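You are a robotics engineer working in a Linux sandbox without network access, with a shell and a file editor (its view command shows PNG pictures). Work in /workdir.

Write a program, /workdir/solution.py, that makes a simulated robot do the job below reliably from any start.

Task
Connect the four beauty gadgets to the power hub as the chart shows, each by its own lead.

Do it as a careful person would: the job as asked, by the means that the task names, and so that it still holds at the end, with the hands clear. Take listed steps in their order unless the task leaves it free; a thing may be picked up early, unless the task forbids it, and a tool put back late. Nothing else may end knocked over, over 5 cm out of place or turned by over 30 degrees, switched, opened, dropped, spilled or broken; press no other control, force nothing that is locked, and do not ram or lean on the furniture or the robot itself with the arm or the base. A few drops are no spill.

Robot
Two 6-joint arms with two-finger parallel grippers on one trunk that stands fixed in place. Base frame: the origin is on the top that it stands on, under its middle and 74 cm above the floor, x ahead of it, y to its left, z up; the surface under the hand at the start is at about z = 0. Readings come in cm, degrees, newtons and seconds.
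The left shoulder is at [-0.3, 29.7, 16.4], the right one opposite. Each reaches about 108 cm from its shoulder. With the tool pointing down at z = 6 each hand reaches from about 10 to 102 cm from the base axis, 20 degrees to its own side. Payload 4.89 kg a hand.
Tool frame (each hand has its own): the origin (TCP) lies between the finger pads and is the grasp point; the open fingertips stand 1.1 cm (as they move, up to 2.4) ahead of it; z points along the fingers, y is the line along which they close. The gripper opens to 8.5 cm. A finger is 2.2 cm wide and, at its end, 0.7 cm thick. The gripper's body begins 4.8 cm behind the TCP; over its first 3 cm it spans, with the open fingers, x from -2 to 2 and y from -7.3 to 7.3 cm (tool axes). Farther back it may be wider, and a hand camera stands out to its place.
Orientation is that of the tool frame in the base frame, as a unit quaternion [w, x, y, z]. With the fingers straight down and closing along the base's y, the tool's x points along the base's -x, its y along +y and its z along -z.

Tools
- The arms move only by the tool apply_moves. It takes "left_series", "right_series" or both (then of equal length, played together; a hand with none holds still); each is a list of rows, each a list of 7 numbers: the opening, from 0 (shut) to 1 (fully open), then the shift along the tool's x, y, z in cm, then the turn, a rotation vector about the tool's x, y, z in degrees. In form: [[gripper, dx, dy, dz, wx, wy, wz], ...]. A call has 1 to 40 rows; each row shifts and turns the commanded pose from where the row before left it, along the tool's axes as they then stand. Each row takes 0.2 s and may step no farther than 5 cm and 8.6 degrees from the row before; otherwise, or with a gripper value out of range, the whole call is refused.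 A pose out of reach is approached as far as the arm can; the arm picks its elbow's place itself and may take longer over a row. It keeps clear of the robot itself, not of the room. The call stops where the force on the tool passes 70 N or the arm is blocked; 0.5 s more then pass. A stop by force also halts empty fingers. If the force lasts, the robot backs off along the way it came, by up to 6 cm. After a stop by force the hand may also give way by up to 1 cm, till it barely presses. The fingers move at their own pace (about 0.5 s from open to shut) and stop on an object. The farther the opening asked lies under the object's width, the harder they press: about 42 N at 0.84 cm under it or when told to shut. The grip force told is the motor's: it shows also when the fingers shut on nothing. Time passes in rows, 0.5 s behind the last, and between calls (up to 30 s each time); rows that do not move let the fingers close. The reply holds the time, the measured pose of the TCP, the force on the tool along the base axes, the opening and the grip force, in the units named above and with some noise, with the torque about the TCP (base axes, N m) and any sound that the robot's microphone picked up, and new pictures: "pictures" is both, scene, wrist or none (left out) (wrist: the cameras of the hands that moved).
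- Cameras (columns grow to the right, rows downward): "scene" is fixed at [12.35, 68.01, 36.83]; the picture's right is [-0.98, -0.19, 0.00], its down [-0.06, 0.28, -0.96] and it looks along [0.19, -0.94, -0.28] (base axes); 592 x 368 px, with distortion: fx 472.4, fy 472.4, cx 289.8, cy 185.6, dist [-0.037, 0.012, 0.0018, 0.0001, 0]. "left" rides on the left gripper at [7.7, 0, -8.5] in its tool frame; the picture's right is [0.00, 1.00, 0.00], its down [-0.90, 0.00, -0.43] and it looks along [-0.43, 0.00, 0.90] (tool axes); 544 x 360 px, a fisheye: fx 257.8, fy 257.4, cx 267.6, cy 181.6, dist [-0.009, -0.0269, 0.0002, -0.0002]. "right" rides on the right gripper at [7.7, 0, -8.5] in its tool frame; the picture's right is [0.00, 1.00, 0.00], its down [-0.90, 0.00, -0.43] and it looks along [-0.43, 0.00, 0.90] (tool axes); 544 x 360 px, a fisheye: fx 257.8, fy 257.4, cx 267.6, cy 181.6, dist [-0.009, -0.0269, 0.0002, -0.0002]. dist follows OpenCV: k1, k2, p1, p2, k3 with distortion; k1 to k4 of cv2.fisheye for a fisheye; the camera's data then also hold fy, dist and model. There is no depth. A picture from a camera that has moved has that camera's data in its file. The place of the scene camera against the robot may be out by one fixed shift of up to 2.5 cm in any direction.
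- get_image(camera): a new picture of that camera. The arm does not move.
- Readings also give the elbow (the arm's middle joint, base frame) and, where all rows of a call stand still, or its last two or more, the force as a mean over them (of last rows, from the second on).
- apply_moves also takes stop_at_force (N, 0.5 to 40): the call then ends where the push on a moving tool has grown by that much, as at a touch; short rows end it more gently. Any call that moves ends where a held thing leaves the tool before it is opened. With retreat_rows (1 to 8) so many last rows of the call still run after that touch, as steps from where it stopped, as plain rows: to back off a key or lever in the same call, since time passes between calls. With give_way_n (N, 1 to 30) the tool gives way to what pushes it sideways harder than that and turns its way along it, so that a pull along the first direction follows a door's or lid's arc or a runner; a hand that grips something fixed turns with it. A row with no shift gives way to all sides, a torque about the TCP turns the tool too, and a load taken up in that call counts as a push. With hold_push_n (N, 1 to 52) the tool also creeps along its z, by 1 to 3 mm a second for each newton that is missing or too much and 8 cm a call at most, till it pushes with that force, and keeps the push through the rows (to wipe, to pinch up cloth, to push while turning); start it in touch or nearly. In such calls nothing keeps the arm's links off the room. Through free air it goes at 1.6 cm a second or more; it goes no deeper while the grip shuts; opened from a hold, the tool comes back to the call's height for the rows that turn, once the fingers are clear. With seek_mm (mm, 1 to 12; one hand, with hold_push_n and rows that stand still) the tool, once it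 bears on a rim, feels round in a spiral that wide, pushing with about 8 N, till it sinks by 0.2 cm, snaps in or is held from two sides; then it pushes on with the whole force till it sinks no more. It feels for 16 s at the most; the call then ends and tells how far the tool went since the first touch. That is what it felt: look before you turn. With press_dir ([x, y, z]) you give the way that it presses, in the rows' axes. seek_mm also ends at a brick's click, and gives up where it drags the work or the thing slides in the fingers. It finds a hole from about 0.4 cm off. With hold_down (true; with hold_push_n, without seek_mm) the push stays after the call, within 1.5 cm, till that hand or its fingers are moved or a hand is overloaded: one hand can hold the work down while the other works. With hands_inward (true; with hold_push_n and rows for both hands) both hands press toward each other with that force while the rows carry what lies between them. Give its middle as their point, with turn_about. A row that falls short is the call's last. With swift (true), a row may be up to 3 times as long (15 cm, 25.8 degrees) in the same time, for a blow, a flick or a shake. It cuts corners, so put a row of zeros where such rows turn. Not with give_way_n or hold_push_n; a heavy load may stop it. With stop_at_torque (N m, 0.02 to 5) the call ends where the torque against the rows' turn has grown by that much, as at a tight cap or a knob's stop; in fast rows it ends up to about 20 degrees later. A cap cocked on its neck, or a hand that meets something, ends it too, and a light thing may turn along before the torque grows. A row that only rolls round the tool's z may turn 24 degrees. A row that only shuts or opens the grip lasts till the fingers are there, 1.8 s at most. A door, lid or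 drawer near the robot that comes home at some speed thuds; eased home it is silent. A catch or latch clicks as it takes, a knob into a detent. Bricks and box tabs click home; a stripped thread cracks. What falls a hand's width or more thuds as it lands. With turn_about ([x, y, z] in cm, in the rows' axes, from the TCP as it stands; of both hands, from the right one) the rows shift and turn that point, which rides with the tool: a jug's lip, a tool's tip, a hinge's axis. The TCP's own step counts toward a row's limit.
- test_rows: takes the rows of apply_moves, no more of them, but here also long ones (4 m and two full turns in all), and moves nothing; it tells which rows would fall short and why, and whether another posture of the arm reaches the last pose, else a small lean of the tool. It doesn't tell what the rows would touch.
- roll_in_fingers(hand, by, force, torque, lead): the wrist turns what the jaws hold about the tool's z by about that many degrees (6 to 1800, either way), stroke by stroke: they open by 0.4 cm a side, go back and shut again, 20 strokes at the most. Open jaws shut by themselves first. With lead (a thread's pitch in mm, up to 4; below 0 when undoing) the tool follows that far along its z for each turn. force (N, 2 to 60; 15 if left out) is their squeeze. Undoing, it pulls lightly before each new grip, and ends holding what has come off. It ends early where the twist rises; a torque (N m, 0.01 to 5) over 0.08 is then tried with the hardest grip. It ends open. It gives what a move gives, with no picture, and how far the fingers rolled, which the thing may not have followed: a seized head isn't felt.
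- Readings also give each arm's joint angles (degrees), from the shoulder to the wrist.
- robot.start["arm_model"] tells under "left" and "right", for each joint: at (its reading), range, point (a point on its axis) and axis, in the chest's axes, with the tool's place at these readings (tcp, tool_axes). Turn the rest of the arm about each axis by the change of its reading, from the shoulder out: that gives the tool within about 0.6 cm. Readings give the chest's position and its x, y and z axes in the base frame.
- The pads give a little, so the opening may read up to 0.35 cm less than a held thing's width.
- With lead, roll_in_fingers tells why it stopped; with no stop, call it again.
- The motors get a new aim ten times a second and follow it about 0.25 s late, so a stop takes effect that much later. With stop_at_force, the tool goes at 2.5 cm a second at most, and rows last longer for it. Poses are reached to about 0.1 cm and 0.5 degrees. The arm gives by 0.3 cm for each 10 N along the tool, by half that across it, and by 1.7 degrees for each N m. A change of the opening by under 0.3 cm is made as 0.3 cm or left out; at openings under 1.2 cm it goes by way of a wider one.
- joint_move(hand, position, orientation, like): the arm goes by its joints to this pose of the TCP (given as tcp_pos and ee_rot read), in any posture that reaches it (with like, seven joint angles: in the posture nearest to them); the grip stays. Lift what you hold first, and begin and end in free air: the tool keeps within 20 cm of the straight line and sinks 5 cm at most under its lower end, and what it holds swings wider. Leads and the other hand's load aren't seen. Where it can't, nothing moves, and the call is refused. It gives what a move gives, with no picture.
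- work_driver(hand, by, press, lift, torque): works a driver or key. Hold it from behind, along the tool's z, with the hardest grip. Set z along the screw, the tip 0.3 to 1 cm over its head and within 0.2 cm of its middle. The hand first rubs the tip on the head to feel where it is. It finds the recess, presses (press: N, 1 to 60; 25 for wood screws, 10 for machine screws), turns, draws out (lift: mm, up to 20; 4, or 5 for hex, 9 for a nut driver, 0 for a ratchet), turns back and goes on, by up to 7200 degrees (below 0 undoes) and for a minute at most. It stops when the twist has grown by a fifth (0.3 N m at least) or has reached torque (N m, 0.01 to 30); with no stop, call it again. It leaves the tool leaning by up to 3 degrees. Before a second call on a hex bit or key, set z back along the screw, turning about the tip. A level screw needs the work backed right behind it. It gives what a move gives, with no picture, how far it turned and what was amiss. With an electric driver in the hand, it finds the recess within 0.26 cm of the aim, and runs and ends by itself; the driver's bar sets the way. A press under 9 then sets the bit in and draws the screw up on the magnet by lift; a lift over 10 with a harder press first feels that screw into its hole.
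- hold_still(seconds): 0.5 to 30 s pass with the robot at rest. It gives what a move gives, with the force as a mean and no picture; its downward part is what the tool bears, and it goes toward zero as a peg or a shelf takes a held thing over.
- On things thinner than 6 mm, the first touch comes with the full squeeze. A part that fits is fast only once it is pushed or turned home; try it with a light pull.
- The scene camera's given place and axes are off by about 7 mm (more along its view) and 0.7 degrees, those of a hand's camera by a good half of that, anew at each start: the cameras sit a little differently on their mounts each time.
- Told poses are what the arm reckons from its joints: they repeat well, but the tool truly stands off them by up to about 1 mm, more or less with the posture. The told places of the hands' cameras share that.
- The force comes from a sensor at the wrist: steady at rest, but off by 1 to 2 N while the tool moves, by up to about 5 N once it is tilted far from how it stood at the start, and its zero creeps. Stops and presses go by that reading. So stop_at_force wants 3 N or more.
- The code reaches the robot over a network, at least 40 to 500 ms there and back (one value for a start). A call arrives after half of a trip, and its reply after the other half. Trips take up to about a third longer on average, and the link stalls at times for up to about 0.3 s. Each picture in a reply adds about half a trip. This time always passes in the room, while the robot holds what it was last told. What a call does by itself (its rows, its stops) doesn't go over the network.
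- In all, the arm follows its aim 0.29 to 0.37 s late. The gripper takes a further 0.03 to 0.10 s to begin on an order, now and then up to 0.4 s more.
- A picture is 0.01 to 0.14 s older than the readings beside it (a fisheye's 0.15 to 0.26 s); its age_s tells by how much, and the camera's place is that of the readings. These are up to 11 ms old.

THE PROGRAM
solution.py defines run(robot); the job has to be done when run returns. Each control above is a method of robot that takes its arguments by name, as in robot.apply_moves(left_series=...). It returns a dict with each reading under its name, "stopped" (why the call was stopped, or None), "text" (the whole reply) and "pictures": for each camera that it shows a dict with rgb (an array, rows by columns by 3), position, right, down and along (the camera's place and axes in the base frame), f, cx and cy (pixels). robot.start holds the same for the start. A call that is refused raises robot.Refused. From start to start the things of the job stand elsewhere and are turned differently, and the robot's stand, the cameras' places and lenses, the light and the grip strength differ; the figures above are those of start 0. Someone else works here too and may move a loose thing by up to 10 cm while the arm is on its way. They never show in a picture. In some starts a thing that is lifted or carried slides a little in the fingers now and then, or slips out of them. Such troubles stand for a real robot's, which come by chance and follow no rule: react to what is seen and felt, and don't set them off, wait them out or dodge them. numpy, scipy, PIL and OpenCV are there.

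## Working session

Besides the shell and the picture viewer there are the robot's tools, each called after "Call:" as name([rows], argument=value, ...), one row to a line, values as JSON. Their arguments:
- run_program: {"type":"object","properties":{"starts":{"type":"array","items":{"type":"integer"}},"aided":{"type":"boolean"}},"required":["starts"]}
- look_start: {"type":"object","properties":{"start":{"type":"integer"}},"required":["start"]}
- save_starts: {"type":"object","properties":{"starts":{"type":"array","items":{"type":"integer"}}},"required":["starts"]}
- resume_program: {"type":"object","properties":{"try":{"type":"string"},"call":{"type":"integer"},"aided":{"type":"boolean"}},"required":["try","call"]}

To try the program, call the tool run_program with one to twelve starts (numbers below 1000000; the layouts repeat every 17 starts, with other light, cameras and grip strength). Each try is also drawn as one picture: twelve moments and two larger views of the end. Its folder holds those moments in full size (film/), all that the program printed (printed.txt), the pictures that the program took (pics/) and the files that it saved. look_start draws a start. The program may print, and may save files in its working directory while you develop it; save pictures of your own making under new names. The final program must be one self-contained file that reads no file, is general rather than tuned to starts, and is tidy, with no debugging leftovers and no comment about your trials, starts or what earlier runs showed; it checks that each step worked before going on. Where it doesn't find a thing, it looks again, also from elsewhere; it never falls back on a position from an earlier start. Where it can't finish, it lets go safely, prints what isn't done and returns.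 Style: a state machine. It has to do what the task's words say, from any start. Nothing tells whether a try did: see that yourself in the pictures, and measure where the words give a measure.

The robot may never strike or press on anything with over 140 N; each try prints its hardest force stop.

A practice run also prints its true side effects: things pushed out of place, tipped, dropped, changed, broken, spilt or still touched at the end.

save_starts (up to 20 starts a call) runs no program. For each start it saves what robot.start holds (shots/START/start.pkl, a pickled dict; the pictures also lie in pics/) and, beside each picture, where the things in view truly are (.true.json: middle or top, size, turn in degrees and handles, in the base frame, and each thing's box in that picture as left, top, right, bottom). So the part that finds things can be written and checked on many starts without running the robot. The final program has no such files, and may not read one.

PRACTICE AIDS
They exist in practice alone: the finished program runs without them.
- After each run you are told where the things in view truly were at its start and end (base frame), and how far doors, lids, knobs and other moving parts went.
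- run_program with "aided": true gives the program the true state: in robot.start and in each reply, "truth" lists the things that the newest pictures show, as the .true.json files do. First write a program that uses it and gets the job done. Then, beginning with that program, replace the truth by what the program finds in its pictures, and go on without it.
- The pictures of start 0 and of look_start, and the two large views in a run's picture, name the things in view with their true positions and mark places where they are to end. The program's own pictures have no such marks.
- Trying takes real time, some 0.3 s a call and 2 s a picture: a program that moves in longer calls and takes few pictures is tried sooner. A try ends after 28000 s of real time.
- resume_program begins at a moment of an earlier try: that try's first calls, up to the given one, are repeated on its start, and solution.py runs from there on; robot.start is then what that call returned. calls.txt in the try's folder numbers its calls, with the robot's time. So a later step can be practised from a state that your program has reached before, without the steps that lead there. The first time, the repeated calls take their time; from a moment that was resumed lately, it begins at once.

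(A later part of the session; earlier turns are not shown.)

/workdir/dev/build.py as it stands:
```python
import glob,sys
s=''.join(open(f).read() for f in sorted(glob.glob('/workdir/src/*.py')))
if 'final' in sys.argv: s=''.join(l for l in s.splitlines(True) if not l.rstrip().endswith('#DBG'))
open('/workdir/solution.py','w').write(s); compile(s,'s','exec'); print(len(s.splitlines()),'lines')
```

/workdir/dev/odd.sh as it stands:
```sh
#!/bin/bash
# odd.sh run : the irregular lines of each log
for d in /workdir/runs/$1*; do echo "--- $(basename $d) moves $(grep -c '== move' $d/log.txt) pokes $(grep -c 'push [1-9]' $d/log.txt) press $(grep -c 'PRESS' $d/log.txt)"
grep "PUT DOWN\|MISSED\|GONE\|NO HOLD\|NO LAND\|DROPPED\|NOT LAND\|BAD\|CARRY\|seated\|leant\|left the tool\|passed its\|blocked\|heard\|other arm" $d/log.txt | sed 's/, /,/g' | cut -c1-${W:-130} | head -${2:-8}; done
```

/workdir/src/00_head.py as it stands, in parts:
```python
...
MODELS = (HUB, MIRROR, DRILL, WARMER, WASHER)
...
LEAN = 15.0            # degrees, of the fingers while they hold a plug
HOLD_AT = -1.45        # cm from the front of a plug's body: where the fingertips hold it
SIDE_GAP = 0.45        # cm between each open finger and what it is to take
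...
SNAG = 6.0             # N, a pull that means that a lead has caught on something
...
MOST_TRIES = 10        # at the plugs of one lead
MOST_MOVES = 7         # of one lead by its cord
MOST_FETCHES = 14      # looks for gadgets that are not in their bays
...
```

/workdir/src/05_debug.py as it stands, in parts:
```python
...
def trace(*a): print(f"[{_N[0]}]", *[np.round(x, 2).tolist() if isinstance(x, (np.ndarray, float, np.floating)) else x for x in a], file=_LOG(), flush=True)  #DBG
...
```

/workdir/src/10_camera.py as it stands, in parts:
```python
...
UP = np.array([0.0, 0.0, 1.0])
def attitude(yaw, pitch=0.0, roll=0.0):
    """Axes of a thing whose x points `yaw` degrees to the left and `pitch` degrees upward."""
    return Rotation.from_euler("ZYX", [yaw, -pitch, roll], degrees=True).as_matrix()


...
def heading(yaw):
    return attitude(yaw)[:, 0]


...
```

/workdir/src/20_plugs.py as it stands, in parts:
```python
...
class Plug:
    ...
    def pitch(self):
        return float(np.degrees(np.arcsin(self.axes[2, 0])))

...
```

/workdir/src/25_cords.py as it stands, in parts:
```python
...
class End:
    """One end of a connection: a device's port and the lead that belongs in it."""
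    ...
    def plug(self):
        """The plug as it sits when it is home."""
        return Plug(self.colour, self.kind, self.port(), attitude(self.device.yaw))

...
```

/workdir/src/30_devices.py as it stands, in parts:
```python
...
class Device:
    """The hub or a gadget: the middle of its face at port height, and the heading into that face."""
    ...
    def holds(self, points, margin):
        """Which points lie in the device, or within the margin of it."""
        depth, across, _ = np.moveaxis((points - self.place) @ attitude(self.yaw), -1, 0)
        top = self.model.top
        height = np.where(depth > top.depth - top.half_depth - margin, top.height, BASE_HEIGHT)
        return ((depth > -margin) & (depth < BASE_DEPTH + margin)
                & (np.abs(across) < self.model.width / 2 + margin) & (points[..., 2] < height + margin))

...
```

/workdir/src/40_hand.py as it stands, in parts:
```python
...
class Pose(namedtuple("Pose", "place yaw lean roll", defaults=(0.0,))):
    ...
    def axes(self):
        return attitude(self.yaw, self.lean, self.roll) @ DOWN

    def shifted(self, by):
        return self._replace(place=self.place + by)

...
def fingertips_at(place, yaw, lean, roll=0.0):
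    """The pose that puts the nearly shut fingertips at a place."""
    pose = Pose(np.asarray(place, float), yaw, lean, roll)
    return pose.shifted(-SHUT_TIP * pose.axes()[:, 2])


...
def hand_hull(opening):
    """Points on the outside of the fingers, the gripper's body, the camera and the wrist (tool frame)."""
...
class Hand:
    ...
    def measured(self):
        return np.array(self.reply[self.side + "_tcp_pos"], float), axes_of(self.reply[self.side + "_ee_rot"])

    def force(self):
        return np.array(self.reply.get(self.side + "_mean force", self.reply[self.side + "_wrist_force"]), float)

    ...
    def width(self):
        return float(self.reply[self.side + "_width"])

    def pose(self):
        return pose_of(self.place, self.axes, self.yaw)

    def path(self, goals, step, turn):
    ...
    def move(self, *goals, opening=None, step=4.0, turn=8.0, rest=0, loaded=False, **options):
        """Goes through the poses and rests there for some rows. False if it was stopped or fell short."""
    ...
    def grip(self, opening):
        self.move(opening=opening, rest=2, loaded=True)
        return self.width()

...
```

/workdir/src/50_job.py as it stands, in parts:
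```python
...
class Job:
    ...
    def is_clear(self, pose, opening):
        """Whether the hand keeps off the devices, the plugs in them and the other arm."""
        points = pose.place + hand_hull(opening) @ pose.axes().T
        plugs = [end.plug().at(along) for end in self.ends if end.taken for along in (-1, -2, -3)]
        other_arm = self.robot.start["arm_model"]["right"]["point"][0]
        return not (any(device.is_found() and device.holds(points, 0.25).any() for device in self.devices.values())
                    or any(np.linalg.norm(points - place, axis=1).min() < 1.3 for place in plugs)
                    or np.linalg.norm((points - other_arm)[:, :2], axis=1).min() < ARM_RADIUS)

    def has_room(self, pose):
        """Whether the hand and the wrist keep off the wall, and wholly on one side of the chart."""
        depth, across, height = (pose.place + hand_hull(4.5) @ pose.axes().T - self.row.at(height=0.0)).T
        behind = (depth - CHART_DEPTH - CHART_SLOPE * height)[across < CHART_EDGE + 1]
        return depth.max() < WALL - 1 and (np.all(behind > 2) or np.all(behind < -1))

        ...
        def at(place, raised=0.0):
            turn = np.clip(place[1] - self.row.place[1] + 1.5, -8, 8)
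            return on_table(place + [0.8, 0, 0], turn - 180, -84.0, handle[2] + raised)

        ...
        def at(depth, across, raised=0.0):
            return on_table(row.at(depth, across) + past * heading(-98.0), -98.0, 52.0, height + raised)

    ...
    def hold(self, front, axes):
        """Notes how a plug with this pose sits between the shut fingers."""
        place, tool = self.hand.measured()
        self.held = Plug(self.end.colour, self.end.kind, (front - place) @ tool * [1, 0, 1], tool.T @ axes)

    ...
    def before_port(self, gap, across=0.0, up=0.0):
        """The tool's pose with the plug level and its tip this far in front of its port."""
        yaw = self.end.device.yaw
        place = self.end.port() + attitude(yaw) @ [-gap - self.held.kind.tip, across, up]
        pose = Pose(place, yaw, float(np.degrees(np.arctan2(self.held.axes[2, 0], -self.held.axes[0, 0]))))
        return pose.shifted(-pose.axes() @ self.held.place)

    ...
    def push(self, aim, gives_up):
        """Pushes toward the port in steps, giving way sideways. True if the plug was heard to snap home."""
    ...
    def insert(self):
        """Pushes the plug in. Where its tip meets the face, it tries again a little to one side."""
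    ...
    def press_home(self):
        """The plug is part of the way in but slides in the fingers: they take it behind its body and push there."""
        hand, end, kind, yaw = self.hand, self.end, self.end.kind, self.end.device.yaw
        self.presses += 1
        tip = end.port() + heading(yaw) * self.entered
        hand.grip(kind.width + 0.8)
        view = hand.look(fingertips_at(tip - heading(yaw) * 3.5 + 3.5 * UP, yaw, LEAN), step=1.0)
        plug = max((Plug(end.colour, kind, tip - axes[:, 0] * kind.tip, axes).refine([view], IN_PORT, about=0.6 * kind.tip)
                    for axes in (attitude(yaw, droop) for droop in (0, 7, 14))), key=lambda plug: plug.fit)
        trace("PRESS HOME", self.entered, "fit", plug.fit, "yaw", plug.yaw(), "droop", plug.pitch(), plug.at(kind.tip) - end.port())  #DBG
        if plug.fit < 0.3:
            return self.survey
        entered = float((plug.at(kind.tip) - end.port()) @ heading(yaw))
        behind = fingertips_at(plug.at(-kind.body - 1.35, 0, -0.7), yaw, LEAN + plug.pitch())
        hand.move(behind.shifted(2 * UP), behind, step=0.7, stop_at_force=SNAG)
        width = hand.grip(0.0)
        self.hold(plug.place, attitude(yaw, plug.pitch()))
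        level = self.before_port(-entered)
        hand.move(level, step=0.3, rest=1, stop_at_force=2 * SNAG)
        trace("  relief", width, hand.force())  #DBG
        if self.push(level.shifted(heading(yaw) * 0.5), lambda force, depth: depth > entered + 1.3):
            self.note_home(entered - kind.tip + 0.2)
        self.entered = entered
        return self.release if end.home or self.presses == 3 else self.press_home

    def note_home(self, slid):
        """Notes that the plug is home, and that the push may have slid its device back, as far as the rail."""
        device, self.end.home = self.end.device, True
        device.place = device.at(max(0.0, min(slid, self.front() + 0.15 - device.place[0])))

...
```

```bash
cd /workdir && python3 - <<'E'
p='src/50_job.py'; s=open(p).read()
a=s.index("        behind = fingertips_at(plug.at(-kind.body - 1.35"); b=s.index("    def note_home(self")
s=s[:a]+'''        hull = hand_hull(0.0)
        lean = next(lean for lean in np.arange(PRESS_LEAN, 90) if not end.device.holds(
            fingertips_at(end.plug().at(-kind.body - 1, 0, -0.7), yaw, lean).carrying(hull), 0.25).any())
        behind = fingertips_at(plug.at(-kind.body - 1.35, 0, -0.7), yaw, lean + plug.pitch())
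        hand.move(behind.shifted(2 * UP), behind, step=0.7, stop_at_force=SNAG)
        trace("  lean", lean, hand.measured()[0] - behind.place)  #DBG
        if 0.4 < hand.grip(0.0) < kind.width + 0.2:
            self.hold(plug.place, attitude(yaw, plug.pitch()))
            level = self.before_port(-entered)
            hand.move(level, step=0.3, rest=1, stop_at_force=2 * SNAG)
            trace("  relief", hand.width(), hand.force())  #DBG
            if self.push(level.shifted(heading(yaw) * 0.5), lambda force, depth: depth > entered + 1.3):
                self.note_home(entered - kind.tip + 0.2)
        else: trace("  relief MISSED", hand.width())  #DBG
        self.entered = entered
        return self.release if end.home or self.presses == MOST_PRESSES else self.press_home

'''+s[b:]
s=s.replace("points = pose.place + hand_hull(opening) @ pose.axes().T","points = pose.carrying(hand_hull(opening))")
s=s.replace("(pose.place + hand_hull(4.5) @ pose.axes().T - self.row.at(height=0.0)).T","(pose.carrying(hand_hull(4.5)) - self.row.at(height=0.0)).T")
open(p,'w').write(s)
p='src/40_hand.py'; s=open(p).read()
s=s.replace('''    def shifted(self, by):''','''    def carrying(self, points):
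        """Where points of the tool frame are."""
        return self.place + points @ self.axes().T

    def shifted(self, by):''')
open(p,'w').write(s)
p='src/00_head.py'; s=open(p).read()
s=s.replace("HOLD_AT =","PRESS_LEAN = 4.0       # degrees, of the fingers while they push on the back of a plug's body\nHOLD_AT =")
s=s.replace("MOST_MOVES =","MOST_PRESSES = 6       # on the back of one plug\nMOST_MOVES =")
open(p,'w').write(s)
E
python3 dev/build.py; python3 - <<'E'
import sys; sys.path.insert(0,'/workdir/dev')
from lib import *
for m in MODELS:
    d=Device(m,np.array([42.5,0,2.96])); e=End('red',d,0)
    print(m.name,next(l for l in np.arange(4,90) if not d.holds(fingertips_at(e.plug().at(-e.kind.body-1,0,-.7),0,l).carrying(hand_hull(0.)),.25).any()))
E
cat > dev/ph.sh <<'E'
#!/bin/bash
for d in /workdir/runs/$1*; do awk -v d=$(basename $d) '/grasp/{g=$8" "$9" "$10" "$11" "$12" "$13" "$14" "$15} /PRESS HOME/{ if(g!=""){print "-- " d " " g; g=""}; print; n=3; next} n>0&&/relief|push|lean/{print; n--} /==|seen/{n=0}' $d/log.txt; done | sed 's/, /,/g; s/^\[[0-9]*\] *//; s/raised//; s/ lead in//; s/of the power hub//; s/PRESS HOME/PH/' | paste -sd'|' | sed 's/|--/\n--/g; s/|PH/\n   PH/g; s/|relief/ rel/g; s/|push [0-9]/ >/g' | cut -c1-215
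E
chmod +x dev/ph.sh
```

```text
1664 lines
power hub 4
lit mirror 4
nail drill 4
wax warmer 4
brush washer 10
```

Call:
run_program(starts=[46,63,36,47,50])

```text
start 46: the program ran to its end; ended at 1107 s after 456 calls; force stops 0; side effects: none; picture: runs/024_start46/film.png
truly, at the start (base frame, cm): red lead middle [26.4, 2.4, 0.2]; red plug middle [36.9, -0.9, 0.6], turned -90.0 degrees; red plug middle [36.9, 5.9, 0.6], turned -90.0 degrees; blue lead middle [19.0, 15.3, 0.2]; blue plug middle [30.0, 16.2, 0.5], turned -103.0 degrees; blue plug middle [28.3, 9.6, 0.5], turned -103.0 degrees; black lead middle [27.0, -29.6, 0.2]; black plug middle [38.0, -30.6, 0.6], turned -77.0 degrees; black plug middle [36.5, -24.0, 0.6], turned -77.0 degrees; yellow lead middle [22.8, -13.3, 0.2]; yellow plug middle [33.3, -9.7, 0.5], turned -89.0 degrees; yellow plug middle [33.3, -16.5, 0.5], turned -89.0 degrees; brush washer middle [47.5, -33.0, 7.1], turned -90.0 degrees; nail drill middle [47.5, 5.2, 9.4], turned -90.0 degrees; lit mirror middle [59.8, 11.6, 10.5], turned -91.0 degrees; power hub middle [47.5, -8.5, 3.1], turned -90.0 degrees
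truly, at the end (base frame, cm): red lead middle [31.6, 6.5, 1.1]; red plug middle [41.3, -3.0, 3.0], turned -91.0 degrees; red plug middle [40.8, 16.0, 2.7], turned -89.0 degrees; blue lead middle [31.9, -14.7, 2.0]; blue plug middle [41.2, -6.6, 3.0], turned -89.0 degrees; blue plug middle [41.1, -22.7, 2.9], turned -90.0 degrees; black lead middle [31.4, -2.8, 1.5]; black plug middle [41.2, -10.2, 2.9], turned -90.0 degrees; black plug middle [41.3, 5.2, 3.0], turned -90.0 degrees; yellow lead middle [31.8, -23.4, 1.5]; yellow plug middle [41.2, -13.8, 3.0], turned -89.0 degrees; yellow plug middle [41.1, -33.0, 3.0], turned -90.0 degrees; lit mirror middle [47.6, 16.0, 10.5], turned -90.0 degrees; nail drill middle [47.6, 5.2, 9.4], turned -90.0 degrees; purple pyjama top middle [52.8, 34.8, 4.4], its own corners (two of the hem, then the upper outer ends) [[62.2, 35.6, 0.4], [51.8, 32.9, 0.2], [60.9, 47.6, 1.2], [59.7, 28.8, 0.1]], the middle of its top edge [41.8, 37.9, 0.4], 12% lying open; power hub middle [47.6, -8.4, 3.1], turned -90.0 degrees
Not done: the red lead in the lit mirror

start 63: the program ran to its end; ended at 1121 s after 460 calls; force stops 0; side effects: none; picture: runs/024_start63/film.png
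truly, at the start (base frame, cm): red lead middle [26.4, 2.4, 0.2]; red plug middle [36.9, -0.9, 0.6], turned -90.0 degrees; red plug middle [36.9, 5.9, 0.6], turned -90.0 degrees; blue lead middle [19.0, 15.3, 0.2]; blue plug middle [30.0, 16.2, 0.5], turned -103.0 degrees; blue plug middle [28.3, 9.6, 0.5], turned -103.0 degrees; black lead middle [27.0, -29.6, 0.2]; black plug middle [38.0, -30.6, 0.6], turned -77.0 degrees; black plug middle [36.5, -24.0, 0.6], turned -77.0 degrees; yellow lead middle [22.8, -13.3, 0.2]; yellow plug middle [33.3, -9.7, 0.5], turned -89.0 degrees; yellow plug middle [33.3, -16.5, 0.5], turned -89.0 degrees; lit mirror middle [59.8, 11.6, 10.5], turned -91.0 degrees; nail drill middle [47.5, 5.2, 9.4], turned -90.0 degrees; brush washer middle [47.5, -33.0, 7.1], turned -90.0 degrees; power hub middle [47.5, -8.5, 3.1], turned -90.0 degrees
truly, at the end (base frame, cm): red lead middle [31.7, 6.5, 1.4]; red plug middle [41.2, -3.0, 3.0], turned -91.0 degrees; red plug middle [41.2, 15.9, 2.9], turned -90.0 degrees; blue lead middle [32.3, -14.6, 2.2]; blue plug middle [41.2, -6.7, 3.0], turned -90.0 degrees; blue plug middle [41.0, -22.7, 3.0], turned -80.0 degrees; black lead middle [31.4, -2.6, 1.4]; black plug middle [41.3, -10.2, 3.0], turned -91.0 degrees; black plug middle [41.3, 5.2, 3.0], turned -90.0 degrees; yellow lead middle [31.8, -23.4, 1.4]; yellow plug middle [41.2, -13.9, 3.0], turned -88.0 degrees; yellow plug middle [41.1, -33.0, 3.0], turned -90.0 degrees; lit mirror middle [47.6, 15.9, 10.5], turned -90.0 degrees; nail drill middle [47.6, 5.2, 9.4], turned -90.0 degrees; purple pyjama top middle [52.8, 34.8, 4.4], its own corners (two of the hem, then the upper outer ends) [[62.2, 35.6, 0.4], [51.8, 32.9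, 0.2], [60.9, 47.6, 1.2], [59.7, 28.8, 0.1]], the middle of its top edge [41.8, 37.9, 0.4], 12% lying open; power hub middle [47.6, -8.4, 3.1], turned -90.0 degrees

start 36: the program ran to its end; ended at 1357 s after 477 calls; force stops 0; side effects: none; picture: runs/024_start36/film.png
truly, at the start (base frame, cm): red lead middle [27.9, 3.3, 0.2]; red plug middle [38.3, -0.1, 0.6], turned -92.0 degrees; red plug middle [38.6, 6.7, 0.6], turned -92.0 degrees; blue lead middle [19.0, 10.1, 0.2]; blue plug middle [29.1, 14.5, 0.5], turned -85.0 degrees; blue plug middle [29.6, 7.7, 0.5], turned -85.0 degrees; black lead middle [25.3, -32.1, 0.2]; black plug middle [36.3, -33.0, 0.6], turned -77.0 degrees; black plug middle [34.7, -26.4, 0.6], turned -77.0 degrees; yellow lead middle [26.1, -15.0, 0.2]; yellow plug middle [36.0, -10.2, 0.5], turned -82.0 degrees; yellow plug middle [36.8, -17.0, 0.5], turned -82.0 degrees; brush washer middle [47.5, -33.0, 7.1], turned -90.0 degrees; lit mirror middle [47.5, 15.8, 10.5], turned -90.0 degrees; wax warmer middle [47.5, -22.4, 6.3], turned -90.0 degrees; nail drill middle [59.5, -4.2, 9.4], turned -91.0 degrees
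truly, at the end (base frame, cm): red lead middle [31.7, 6.1, 1.4]; red plug middle [41.3, -3.1, 3.0], turned -91.0 degrees; red plug middle [41.2, 15.8, 2.9], turned -89.0 degrees; blue lead middle [31.9, -14.2, 2.1]; blue plug middle [41.2, -6.7, 2.9], turned -90.0 degrees; blue plug middle [41.1, -22.4, 3.0], turned -91.0 degrees; black lead middle [31.5, -2.9, 1.4]; black plug middle [41.3, -10.3, 3.0], turned -90.0 degrees; black plug middle [41.3, 5.3, 2.9], turned -90.0 degrees; yellow lead middle [31.8, -23.4, 1.5]; yellow plug middle [41.2, -13.9, 3.0], turned -89.0 degrees; yellow plug middle [41.1, -33.0, 3.0], turned -91.0 degrees; power hub middle [47.6, -8.5, 3.1], turned -90.0 degrees; nail drill middle [47.6, 5.3, 9.4], turned -90.0 degrees; wax warmer middle [47.6, -22.4, 6.3], turned -90.0 degrees; lit mirror middle [47.6, 15.8, 10.5], turned -90.0 degrees

start 47: the program ran to its end; ended at 613 s after 245 calls; force stops 0; side effects: none; picture: runs/024_start47/film.png
truly, at the start (base frame, cm): red lead middle [25.6, -4.3, 0.2]; red plug middle [36.3, -7.0, 0.6], turned -86.0 degrees; red plug middle [35.8, -0.2, 0.6], turned -86.0 degrees; blue lead middle [15.3, 15.2, 0.2]; blue plug middle [25.9, 12.3, 0.5], turned -123.0 degrees; blue plug middle [22.1, 6.7, 0.5], turned -123.0 degrees; black lead middle [23.6, -36.1, 0.2]; black plug middle [34.6, -35.1, 0.6], turned -67.0 degrees; black plug middle [31.9, -28.8, 0.6], turned -67.0 degrees; yellow lead middle [24.5, -22.3, 0.2]; yellow plug middle [31.9, -14.2, 0.5], turned -61.0 degrees; yellow plug middle [35.2, -20.1, 0.5], turned -61.0 degrees; lit mirror middle [47.5, 15.8, 10.5], turned -90.0 degrees; nail drill middle [47.5, 5.2, 9.4], turned -90.0 degrees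; brush washer middle [47.5, -33.0, 7.1], turned -90.0 degrees; power hub middle [47.5, -8.5, 3.1], turned -90.0 degrees
truly, at the end (base frame, cm): red lead middle [31.7, 6.4, 1.4]; red plug middle [41.3, -3.0, 3.0], turned -91.0 degrees; red plug middle [41.3, 15.8, 3.0], turned -90.0 degrees; blue lead middle [31.3, -14.3, 1.7]; blue plug middle [41.2, -6.7, 3.0], turned -90.0 degrees; blue plug middle [41.1, -22.4, 3.0], turned -90.0 degrees; black lead middle [31.3, -2.5, 1.4]; black plug middle [41.2, -10.2, 2.9], turned -91.0 degrees; black plug middle [41.3, 5.2, 3.0], turned -90.0 degrees; yellow lead middle [31.8, -23.4, 1.5]; yellow plug middle [41.2, -13.9, 3.0], turned -90.0 degrees; yellow plug middle [41.1, -33.0, 3.0], turned -90.0 degrees; power hub middle [47.6, -8.5, 3.1], turned -90.0 degrees; nail drill middle [47.6, 5.2, 9.4], turned -90.0 degrees; wax warmer middle [47.6, -22.4, 6.3], turned -90.0 degrees; lit mirror middle [47.6, 15.8, 10.5], turned -90.0 degrees

start 50: the program ran to its end; ended at 583 s after 255 calls; force stops 0; side effects: none; picture: runs/024_start50/film.png
truly, at the start (base frame, cm): red lead middle [23.6, 3.7, 0.2]; red plug middle [33.6, -1.1, 0.6], turned -98.0 degrees; red plug middle [34.5, 5.6, 0.6], turned -98.0 degrees; blue lead middle [22.5, 12.7, 0.2]; blue plug middle [31.1, 19.7, 0.5], turned -69.0 degrees; blue plug middle [33.4, 13.3, 0.5], turned -69.0 degrees; black lead middle [22.3, -25.0, 0.2]; black plug middle [32.6, -28.9, 0.6], turned -93.0 degrees; black plug middle [32.9, -22.1, 0.6], turned -93.0 degrees; yellow lead middle [26.1, -16.8, 0.2]; yellow plug middle [35.5, -11.1, 0.5], turned -77.0 degrees; yellow plug middle [37.0, -17.7, 0.5], turned -77.0 degrees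; nail drill middle [47.5, 5.2, 9.4], turned -90.0 degrees; lit mirror middle [47.5, 15.8, 10.5], turned -90.0 degrees; power hub middle [47.5, -8.5, 3.1], turned -90.0 degrees; brush washer middle [47.5, -33.0, 7.1], turned -90.0 degrees
truly, at the end (base frame, cm): red lead middle [31.7, 6.3, 1.3]; red plug middle [41.3, -3.1, 3.0], turned -91.0 degrees; red plug middle [41.2, 15.8, 2.9], turned -89.0 degrees; blue lead middle [31.8, -14.4, 2.2]; blue plug middle [41.2, -6.7, 3.0], turned -90.0 degrees; blue plug middle [41.1, -22.4, 3.0], turned -90.0 degrees; black lead middle [31.4, -2.6, 1.2]; black plug middle [41.3, -10.3, 3.0], turned -90.0 degrees; black plug middle [41.2, 5.2, 2.9], turned -90.0 degrees; yellow lead middle [31.8, -23.4, 1.5]; yellow plug middle [41.2, -13.9, 3.0], turned -90.0 degrees; yellow plug middle [41.1, -33.0, 3.0], turned -90.0 degrees; power hub middle [47.6, -8.5, 3.1], turned -90.0 degrees; nail drill middle [47.6, 5.2, 9.4], turned -90.0 degrees; wax warmer middle [47.6, -22.4, 6.3], turned -90.0 degrees; lit mirror middle [47.6, 15.8, 10.5], turned -90.0 degrees
```

```bash
cd /workdir; dev/ph.sh 024; dev/odd.sh 024_start63; dev/odd.sh 024_start36;  grep -A6 "grasp.*wax" runs/024_start63/log.txt | cut -c1-160
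```

```text
-- 024_start36 the red the lit mirror 
   PH 0.79 fit 0.84 yaw -0.25 droop 6.06 [0.82,-0.02,-0.05]|lean 4.0 [0.04,0.05,-0.05] rel 0.72 [-3.6,-1.1,-0.2] > 0.79/16 0.86/23 1.19/27! 1.26/30! [-0.01,-0.31] [1.0,1.0]
-- 024_start36 the red port 1 of the
   PH 0.8 fit 0.9 yaw -0.43 droop 5.83 [0.79,0.11,0.04]|lean 4.0 [0.04,-0.01,0.0] rel 0.72 [-2.6,0.8,-0.6] > 0.80/17 1.21/15! 1.21/21! [-0.01,-0.12] [1.0,2.0]
-- 024_start36 the black the nail drill 
   PH 0.57 fit 0.17 yaw 1.18 droop -1.29 [0.57,0.04,-0.01]
-- 024_start36 the black the nail drill 
   PH 0.28 fit 0.81 yaw -0.76 droop 3.76 [0.74,0.0,0.04]|lean 4.0 [-0.03,-0.04,0.0] rel 0.68 [-1.6,1.3,1.7] > 0.73/15 0.77/24 1.15/23! 1.15/29! [-0.03,-0.27] [1.0,2.0]
-- 024_start46 the red the lit mirror 
   PH 1.15 fit 0.84 yaw 0.02 droop 7.85 [1.15,-0.01,0.06]|lean 4.0 [-0.01,0.07,-0.01] rel 0.69 [0.3,0.5,-1.2] > 1.13/13 1.17/21 1.27/27 1.36/34 1.39/45 1.39/56 [0.07,-0.74] [0.0,5.0]
   PH 1.15 fit 0.88 yaw 0.16 droop 4.19 [1.14,-0.03,0.03]|lean 4.0 [-0.0,0.04,-0.0] rel 0.69 [0.5,0.4,-0.4] > 1.14/13 1.19/21 1.28/28 1.35/36 1.37/46 1.36/56 [0.01,-0.67] [-0.0,5.0]
   PH 1.14 fit 0.89 yaw -0.55 droop 10.5 [1.14,-0.02,0.07]|lean 4.0 [-0.05,-0.05,-0.04] rel 0.69 [0.5,0.5,-1.6] > 1.08/14 1.19/21 1.24/29 1.44/34 1.46/43 1.47/53 [0.0,-0.69] [-0.0,4.0]
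   PH 1.14 fit 0.93 yaw 0.11 droop 3.69 [1.14,-0.03,0.03]|lean 4.0 [0.0,0.02,0.0] rel 0.69 [0.4,0.7,-0.5] > 1.12/13 1.16/22 1.22/29 1.38/35 1.41/46 1.40/56 [-0.03,-0.64] [0.0,5.0]
   PH 1.14 fit 0.88 yaw 0.19 droop 3.44 [1.15,-0.02,-0.02]|lean 4.0 [-0.08,0.02,0.01] rel 0.69 [0.9,-0.1,-0.5] > 1.15/13 1.21/21 1.33/29 1.43/34 1.45/43 1.46/53 [-0.01,-0.65] [-1.0,4.0]
   PH 1.15 fit 0.9 yaw -0.01 droop 5.4 [1.15,-0.04,0.04]|lean 4.0 [-0.07,-0.0,0.06] rel 0.69 [0.1,0.3,-1.8] > 1.12/15 1.17/21 1.27/28 1.45/34 1.46/43 1.47/53 [0.02,-0.69] [-1.0,3.0]
-- 024_start46 the black port 3 of the
   PH 0.5 fit 0.88 yaw -1.85 droop 10.35 [0.57,0.05,-0.01]|lean 4.0 [-0.04,0.02,-0.02] rel 0.69 [-1.3,1.3,-1.1] > 0.53/16 0.62/21 0.71/30 0.87/34 1.23/34! 1.24/38! [-0.05,-0.29] [3.0,4.0]
-- 024_start46 the black the nail drill 
   PH 0.62 fit 0.81 yaw -0.93 droop 5.71 [0.81,-0.01,-0.01]|lean 4.0 [0.09,-0.08,0.04] rel 0.71 [-3.9,1.1,0.5] > 0.77/16 1.22/14! 1.23/18! [-0.02,-0.12] [-1.0,2.0]
-- 024_start47 the red port 1 of the
   PH 0.79 fit 0.94 yaw -0.07 droop 1.23 [0.81,0.01,-0.08]|lean 4.0 [-0.02,0.01,0.02] rel 0.67 [0.1,0.3,-1.0] > 0.87/13 1.18/16! 1.18/21! [-0.01,-0.1] [-1.0,2.0]
-- 024_start47 the black the nail drill 
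   PH 0.8 fit 0.82 yaw -0.15 droop 5.86 [0.92,0.01,-0.02]|lean 4.0 [0.04,-0.02,0.03] rel 0.7 [0.4,-0.3,-1.8] > 0.87/16 1.28/15! 1.27/21! [0.01,-0.18] [-0.0,0.0]
-- 024_start50 the red the lit mirror 
   PH 0.83 fit 0.86 yaw 0.05 droop 7.45 [0.84,0.01,0.0]|lean 4.0 [0.03,0.04,0.03] rel 0.71 [0.7,-0.2,-1.9] > 0.80/14 1.14/16! 1.23/18! [-0.01,-0.22] [-1.0,0.0]
-- 024_start50 the black the nail drill 
   PH 0.6 fit 0.82 yaw 0.4 droop 7.91 [0.69,0.02,-0.02]|lean 4.0 [-0.01,0.02,0.05] rel 0.71 [0.5,-0.7,-2.3] > 0.66/17 0.74/23 0.97/27 1.15/31! 1.21/37! [-0.02,-0.39] [1.0,3.0]
-- 024_start63 the red the lit mirror 
   PH 0.89 fit 0.85 yaw -0.71 droop 5.07 [0.99,0.04,-0.03]|lean 4.0 [-0.02,0.0,-0.03] rel 0.67 [-2.7,1.4,-2.4] > 1.00/15 1.03/24 1.20/29 1.24/36 1.61/39! 1.62/45! [-0.03,-0.24] [1.0,6.0]
-- 024_start63 the red port 1 of the
   PH 0.76 fit 0.86 yaw -0.94 droop 2.0 [0.76,0.02,0.02]|lean 4.0 [0.01,-0.02,0.05] rel 0.72 [1.0,-0.2,-0.2] > 0.77/15 0.77/24 0.88/31 1.19/33! 1.20/39! [-0.01,-0.28] [0.0,3.0]
-- 024_start63 the black port 3 of the
   PH 0.61 fit 0.8 yaw 0.02 droop 9.41 [0.78,-0.03,0.01]|lean 4.0 [0.02,-0.02,-0.01] rel 0.72 [-2.9,-1.1,0.4] > 0.75/17 1.14/18! 1.15/22! [-0.06,-0.14] [-0.0,1.0]
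-- 024_start63 the black the nail drill 
   PH 0.75 fit 0.81 yaw -0.15 droop 5.38 [0.89,0.01,-0.03]|lean 4.0 [-0.02,-0.05,-0.01] rel 0.72 [0.6,1.1,-2.2] > 0.88/16 1.24/15! 1.25/20! [-0.03,-0.17] [1.0,1.0]
-- 024_start63 the blue the wax warmer 
   PH 0.53 fit 0.23 yaw 11.84 droop 13.11 [0.53,0.09,-0.0]
--- 024_start63 moves 5 pokes 0 press 5
[20]   CARRY STOPPED [44.93,-22.37,15.22] 1.97 [-0.1,1.1,-9.8]
[85] PUT DOWN [29.86,-12.0,2.92] on edge False
[89]    seated the red lead in port 1 of the power hub 0.83 [-1.18,0.07,-0.0] 0.72
[90]    seated the red lead in port 1 of the power hub 0.92 [-0.91,0.02,-0.0] -0.2
[90]    seated the yellow lead in port 4 of the power hub 0.9 [-0.69,0.06,-0.0] 2.68
[91]    seated the yellow lead in port 4 of the power hub 0.84 [-0.68,0.01,0.0] 2.44
[95] MISSED the red lead in port 1 of the power hub taken True
[96] MISSED the yellow lead in port 4 of the power hub taken True
--- 024_start36 moves 6 pokes 0 press 4
[13]   CARRY STOPPED [42.31,2.95,15.71] 1.64 [-0.9,0.2,-9.2]
[16]   CARRY STOPPED [48.13,3.03,15.15] 1.64 [-1.1,-0.6,-8.3]
[77] NO HOLD
[85] PUT DOWN [32.45,6.0,2.92] on edge False
[100] PUT DOWN [32.45,6.0,2.92] on edge False
[108] PUT DOWN [32.45,6.0,2.92] on edge False
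[105] grasp True width 1.39 raised 0.05 the blue lead in the wax warmer
[106] align w 1.39 mid 0.02 tip -0.04 pitch -2.04 fit 0.89 port [41.75, -21.75] [0.09, 0.64] 0.53
[106] PUT DOWN [32.36, -23.0, 2.92] on edge False
[113] wax warmer ([41.63, -22.4, 2.96], 10.1, 1.83)
[117] seen blu[38]C(33,-23,-25)
[117] == blue plug at [33.0, -23.0] try 4
[119] plug USB-C [34.41, -23.55, 0.44] ypr [-25.0, 3.0, -2.0] fit 0.74 way 0.0
[119] grasp True width 1.39 raised 0.06 the blue lead in the wax warmer
[120] align w 1.39 mid 0.01 tip -0.05 pitch -1.88 fit 0.96 port [41.88, -21.76] [0.25, 0.64] 0.66
[120]   push 0 0.27/7 0.53/10 0.53/17 0.55/27 0.63/34 0.98/33 [0.16, 0.1] [-7.0, 2.0]
[121] PRESS HOME 0.53 fit 0.23 yaw 11.84 droop 13.11 [0.53, 0.09, -0.0]
[125] seen blu[37]C(41,-22,-8)
[125] == blue plug at [41.0, -22.0] try 5
[126] NO HOLD
--
[133] grasp True width 1.39 raised 0.06 the blue lead in the wax warmer
[134] align w 1.39 mid -0.03 tip -0.12 pitch -2.71 fit 0.89 port [42.43, -22.1] [0.54, -0.34] 0.66
[134]   push 0 0.18/7 0.44/10 0.45/17 0.47/24 0.47/32 0.71/34! 0.97/33! [-0.21, 0.11] [-11.0, 0.0]
[138]    seated the red lead in port 1 of the power hub 0.96 [0.31, 0.18, 0.0] -1.61
[138]    seated the blue lead in port 2 of the power hub 0.89 [0.33, 0.17, 0.0] -0.46
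[138]    seated the blue lead in the wax warmer 0.88 [0.03, -0.37, 0.0] 8.52
[138] seen
```

```bash
cd /workdir && ls src dev && wc -l src/*.py
```

```text
dev:
base0.py
base1.py
build.py
cam0.py
clear.py
clear2.py
exp1.py
exp2.py
exp3.py
exp4.py
exp5.py
lg.sh
lib.py
mont.py
mounts.pkl
odd.sh
old_job.py
ortho.py
ph.sh
pl.py
reach.py
solution_015.py
solution_020.py
t1.py
t10.py
t11.py
t12.py
t13.py
t14.py
t15.py
t16.py
t17.py
t18.py
t19.py
t2.py
t20.py
t21.py
t22.py
t23.py
t24.py
t25.py
t26.py
t27.py
t28.py
t3.py
t30.py
t31.py
t32.py
t4.py
t5.py
t6.py
t7.py
t8.py
t9.py
tri.py
vm.py

src:
00_head.py
05_debug.py
10_camera.py
20_plugs.py
25_cords.py
30_devices.py
40_hand.py
50_job.py
   77 src/00_head.py
    8 src/05_debug.py
  182 src/10_camera.py
  236 src/20_plugs.py
  166 src/25_cords.py
  184 src/30_devices.py
  165 src/40_hand.py
  646 src/50_job.py
 1664 total
```

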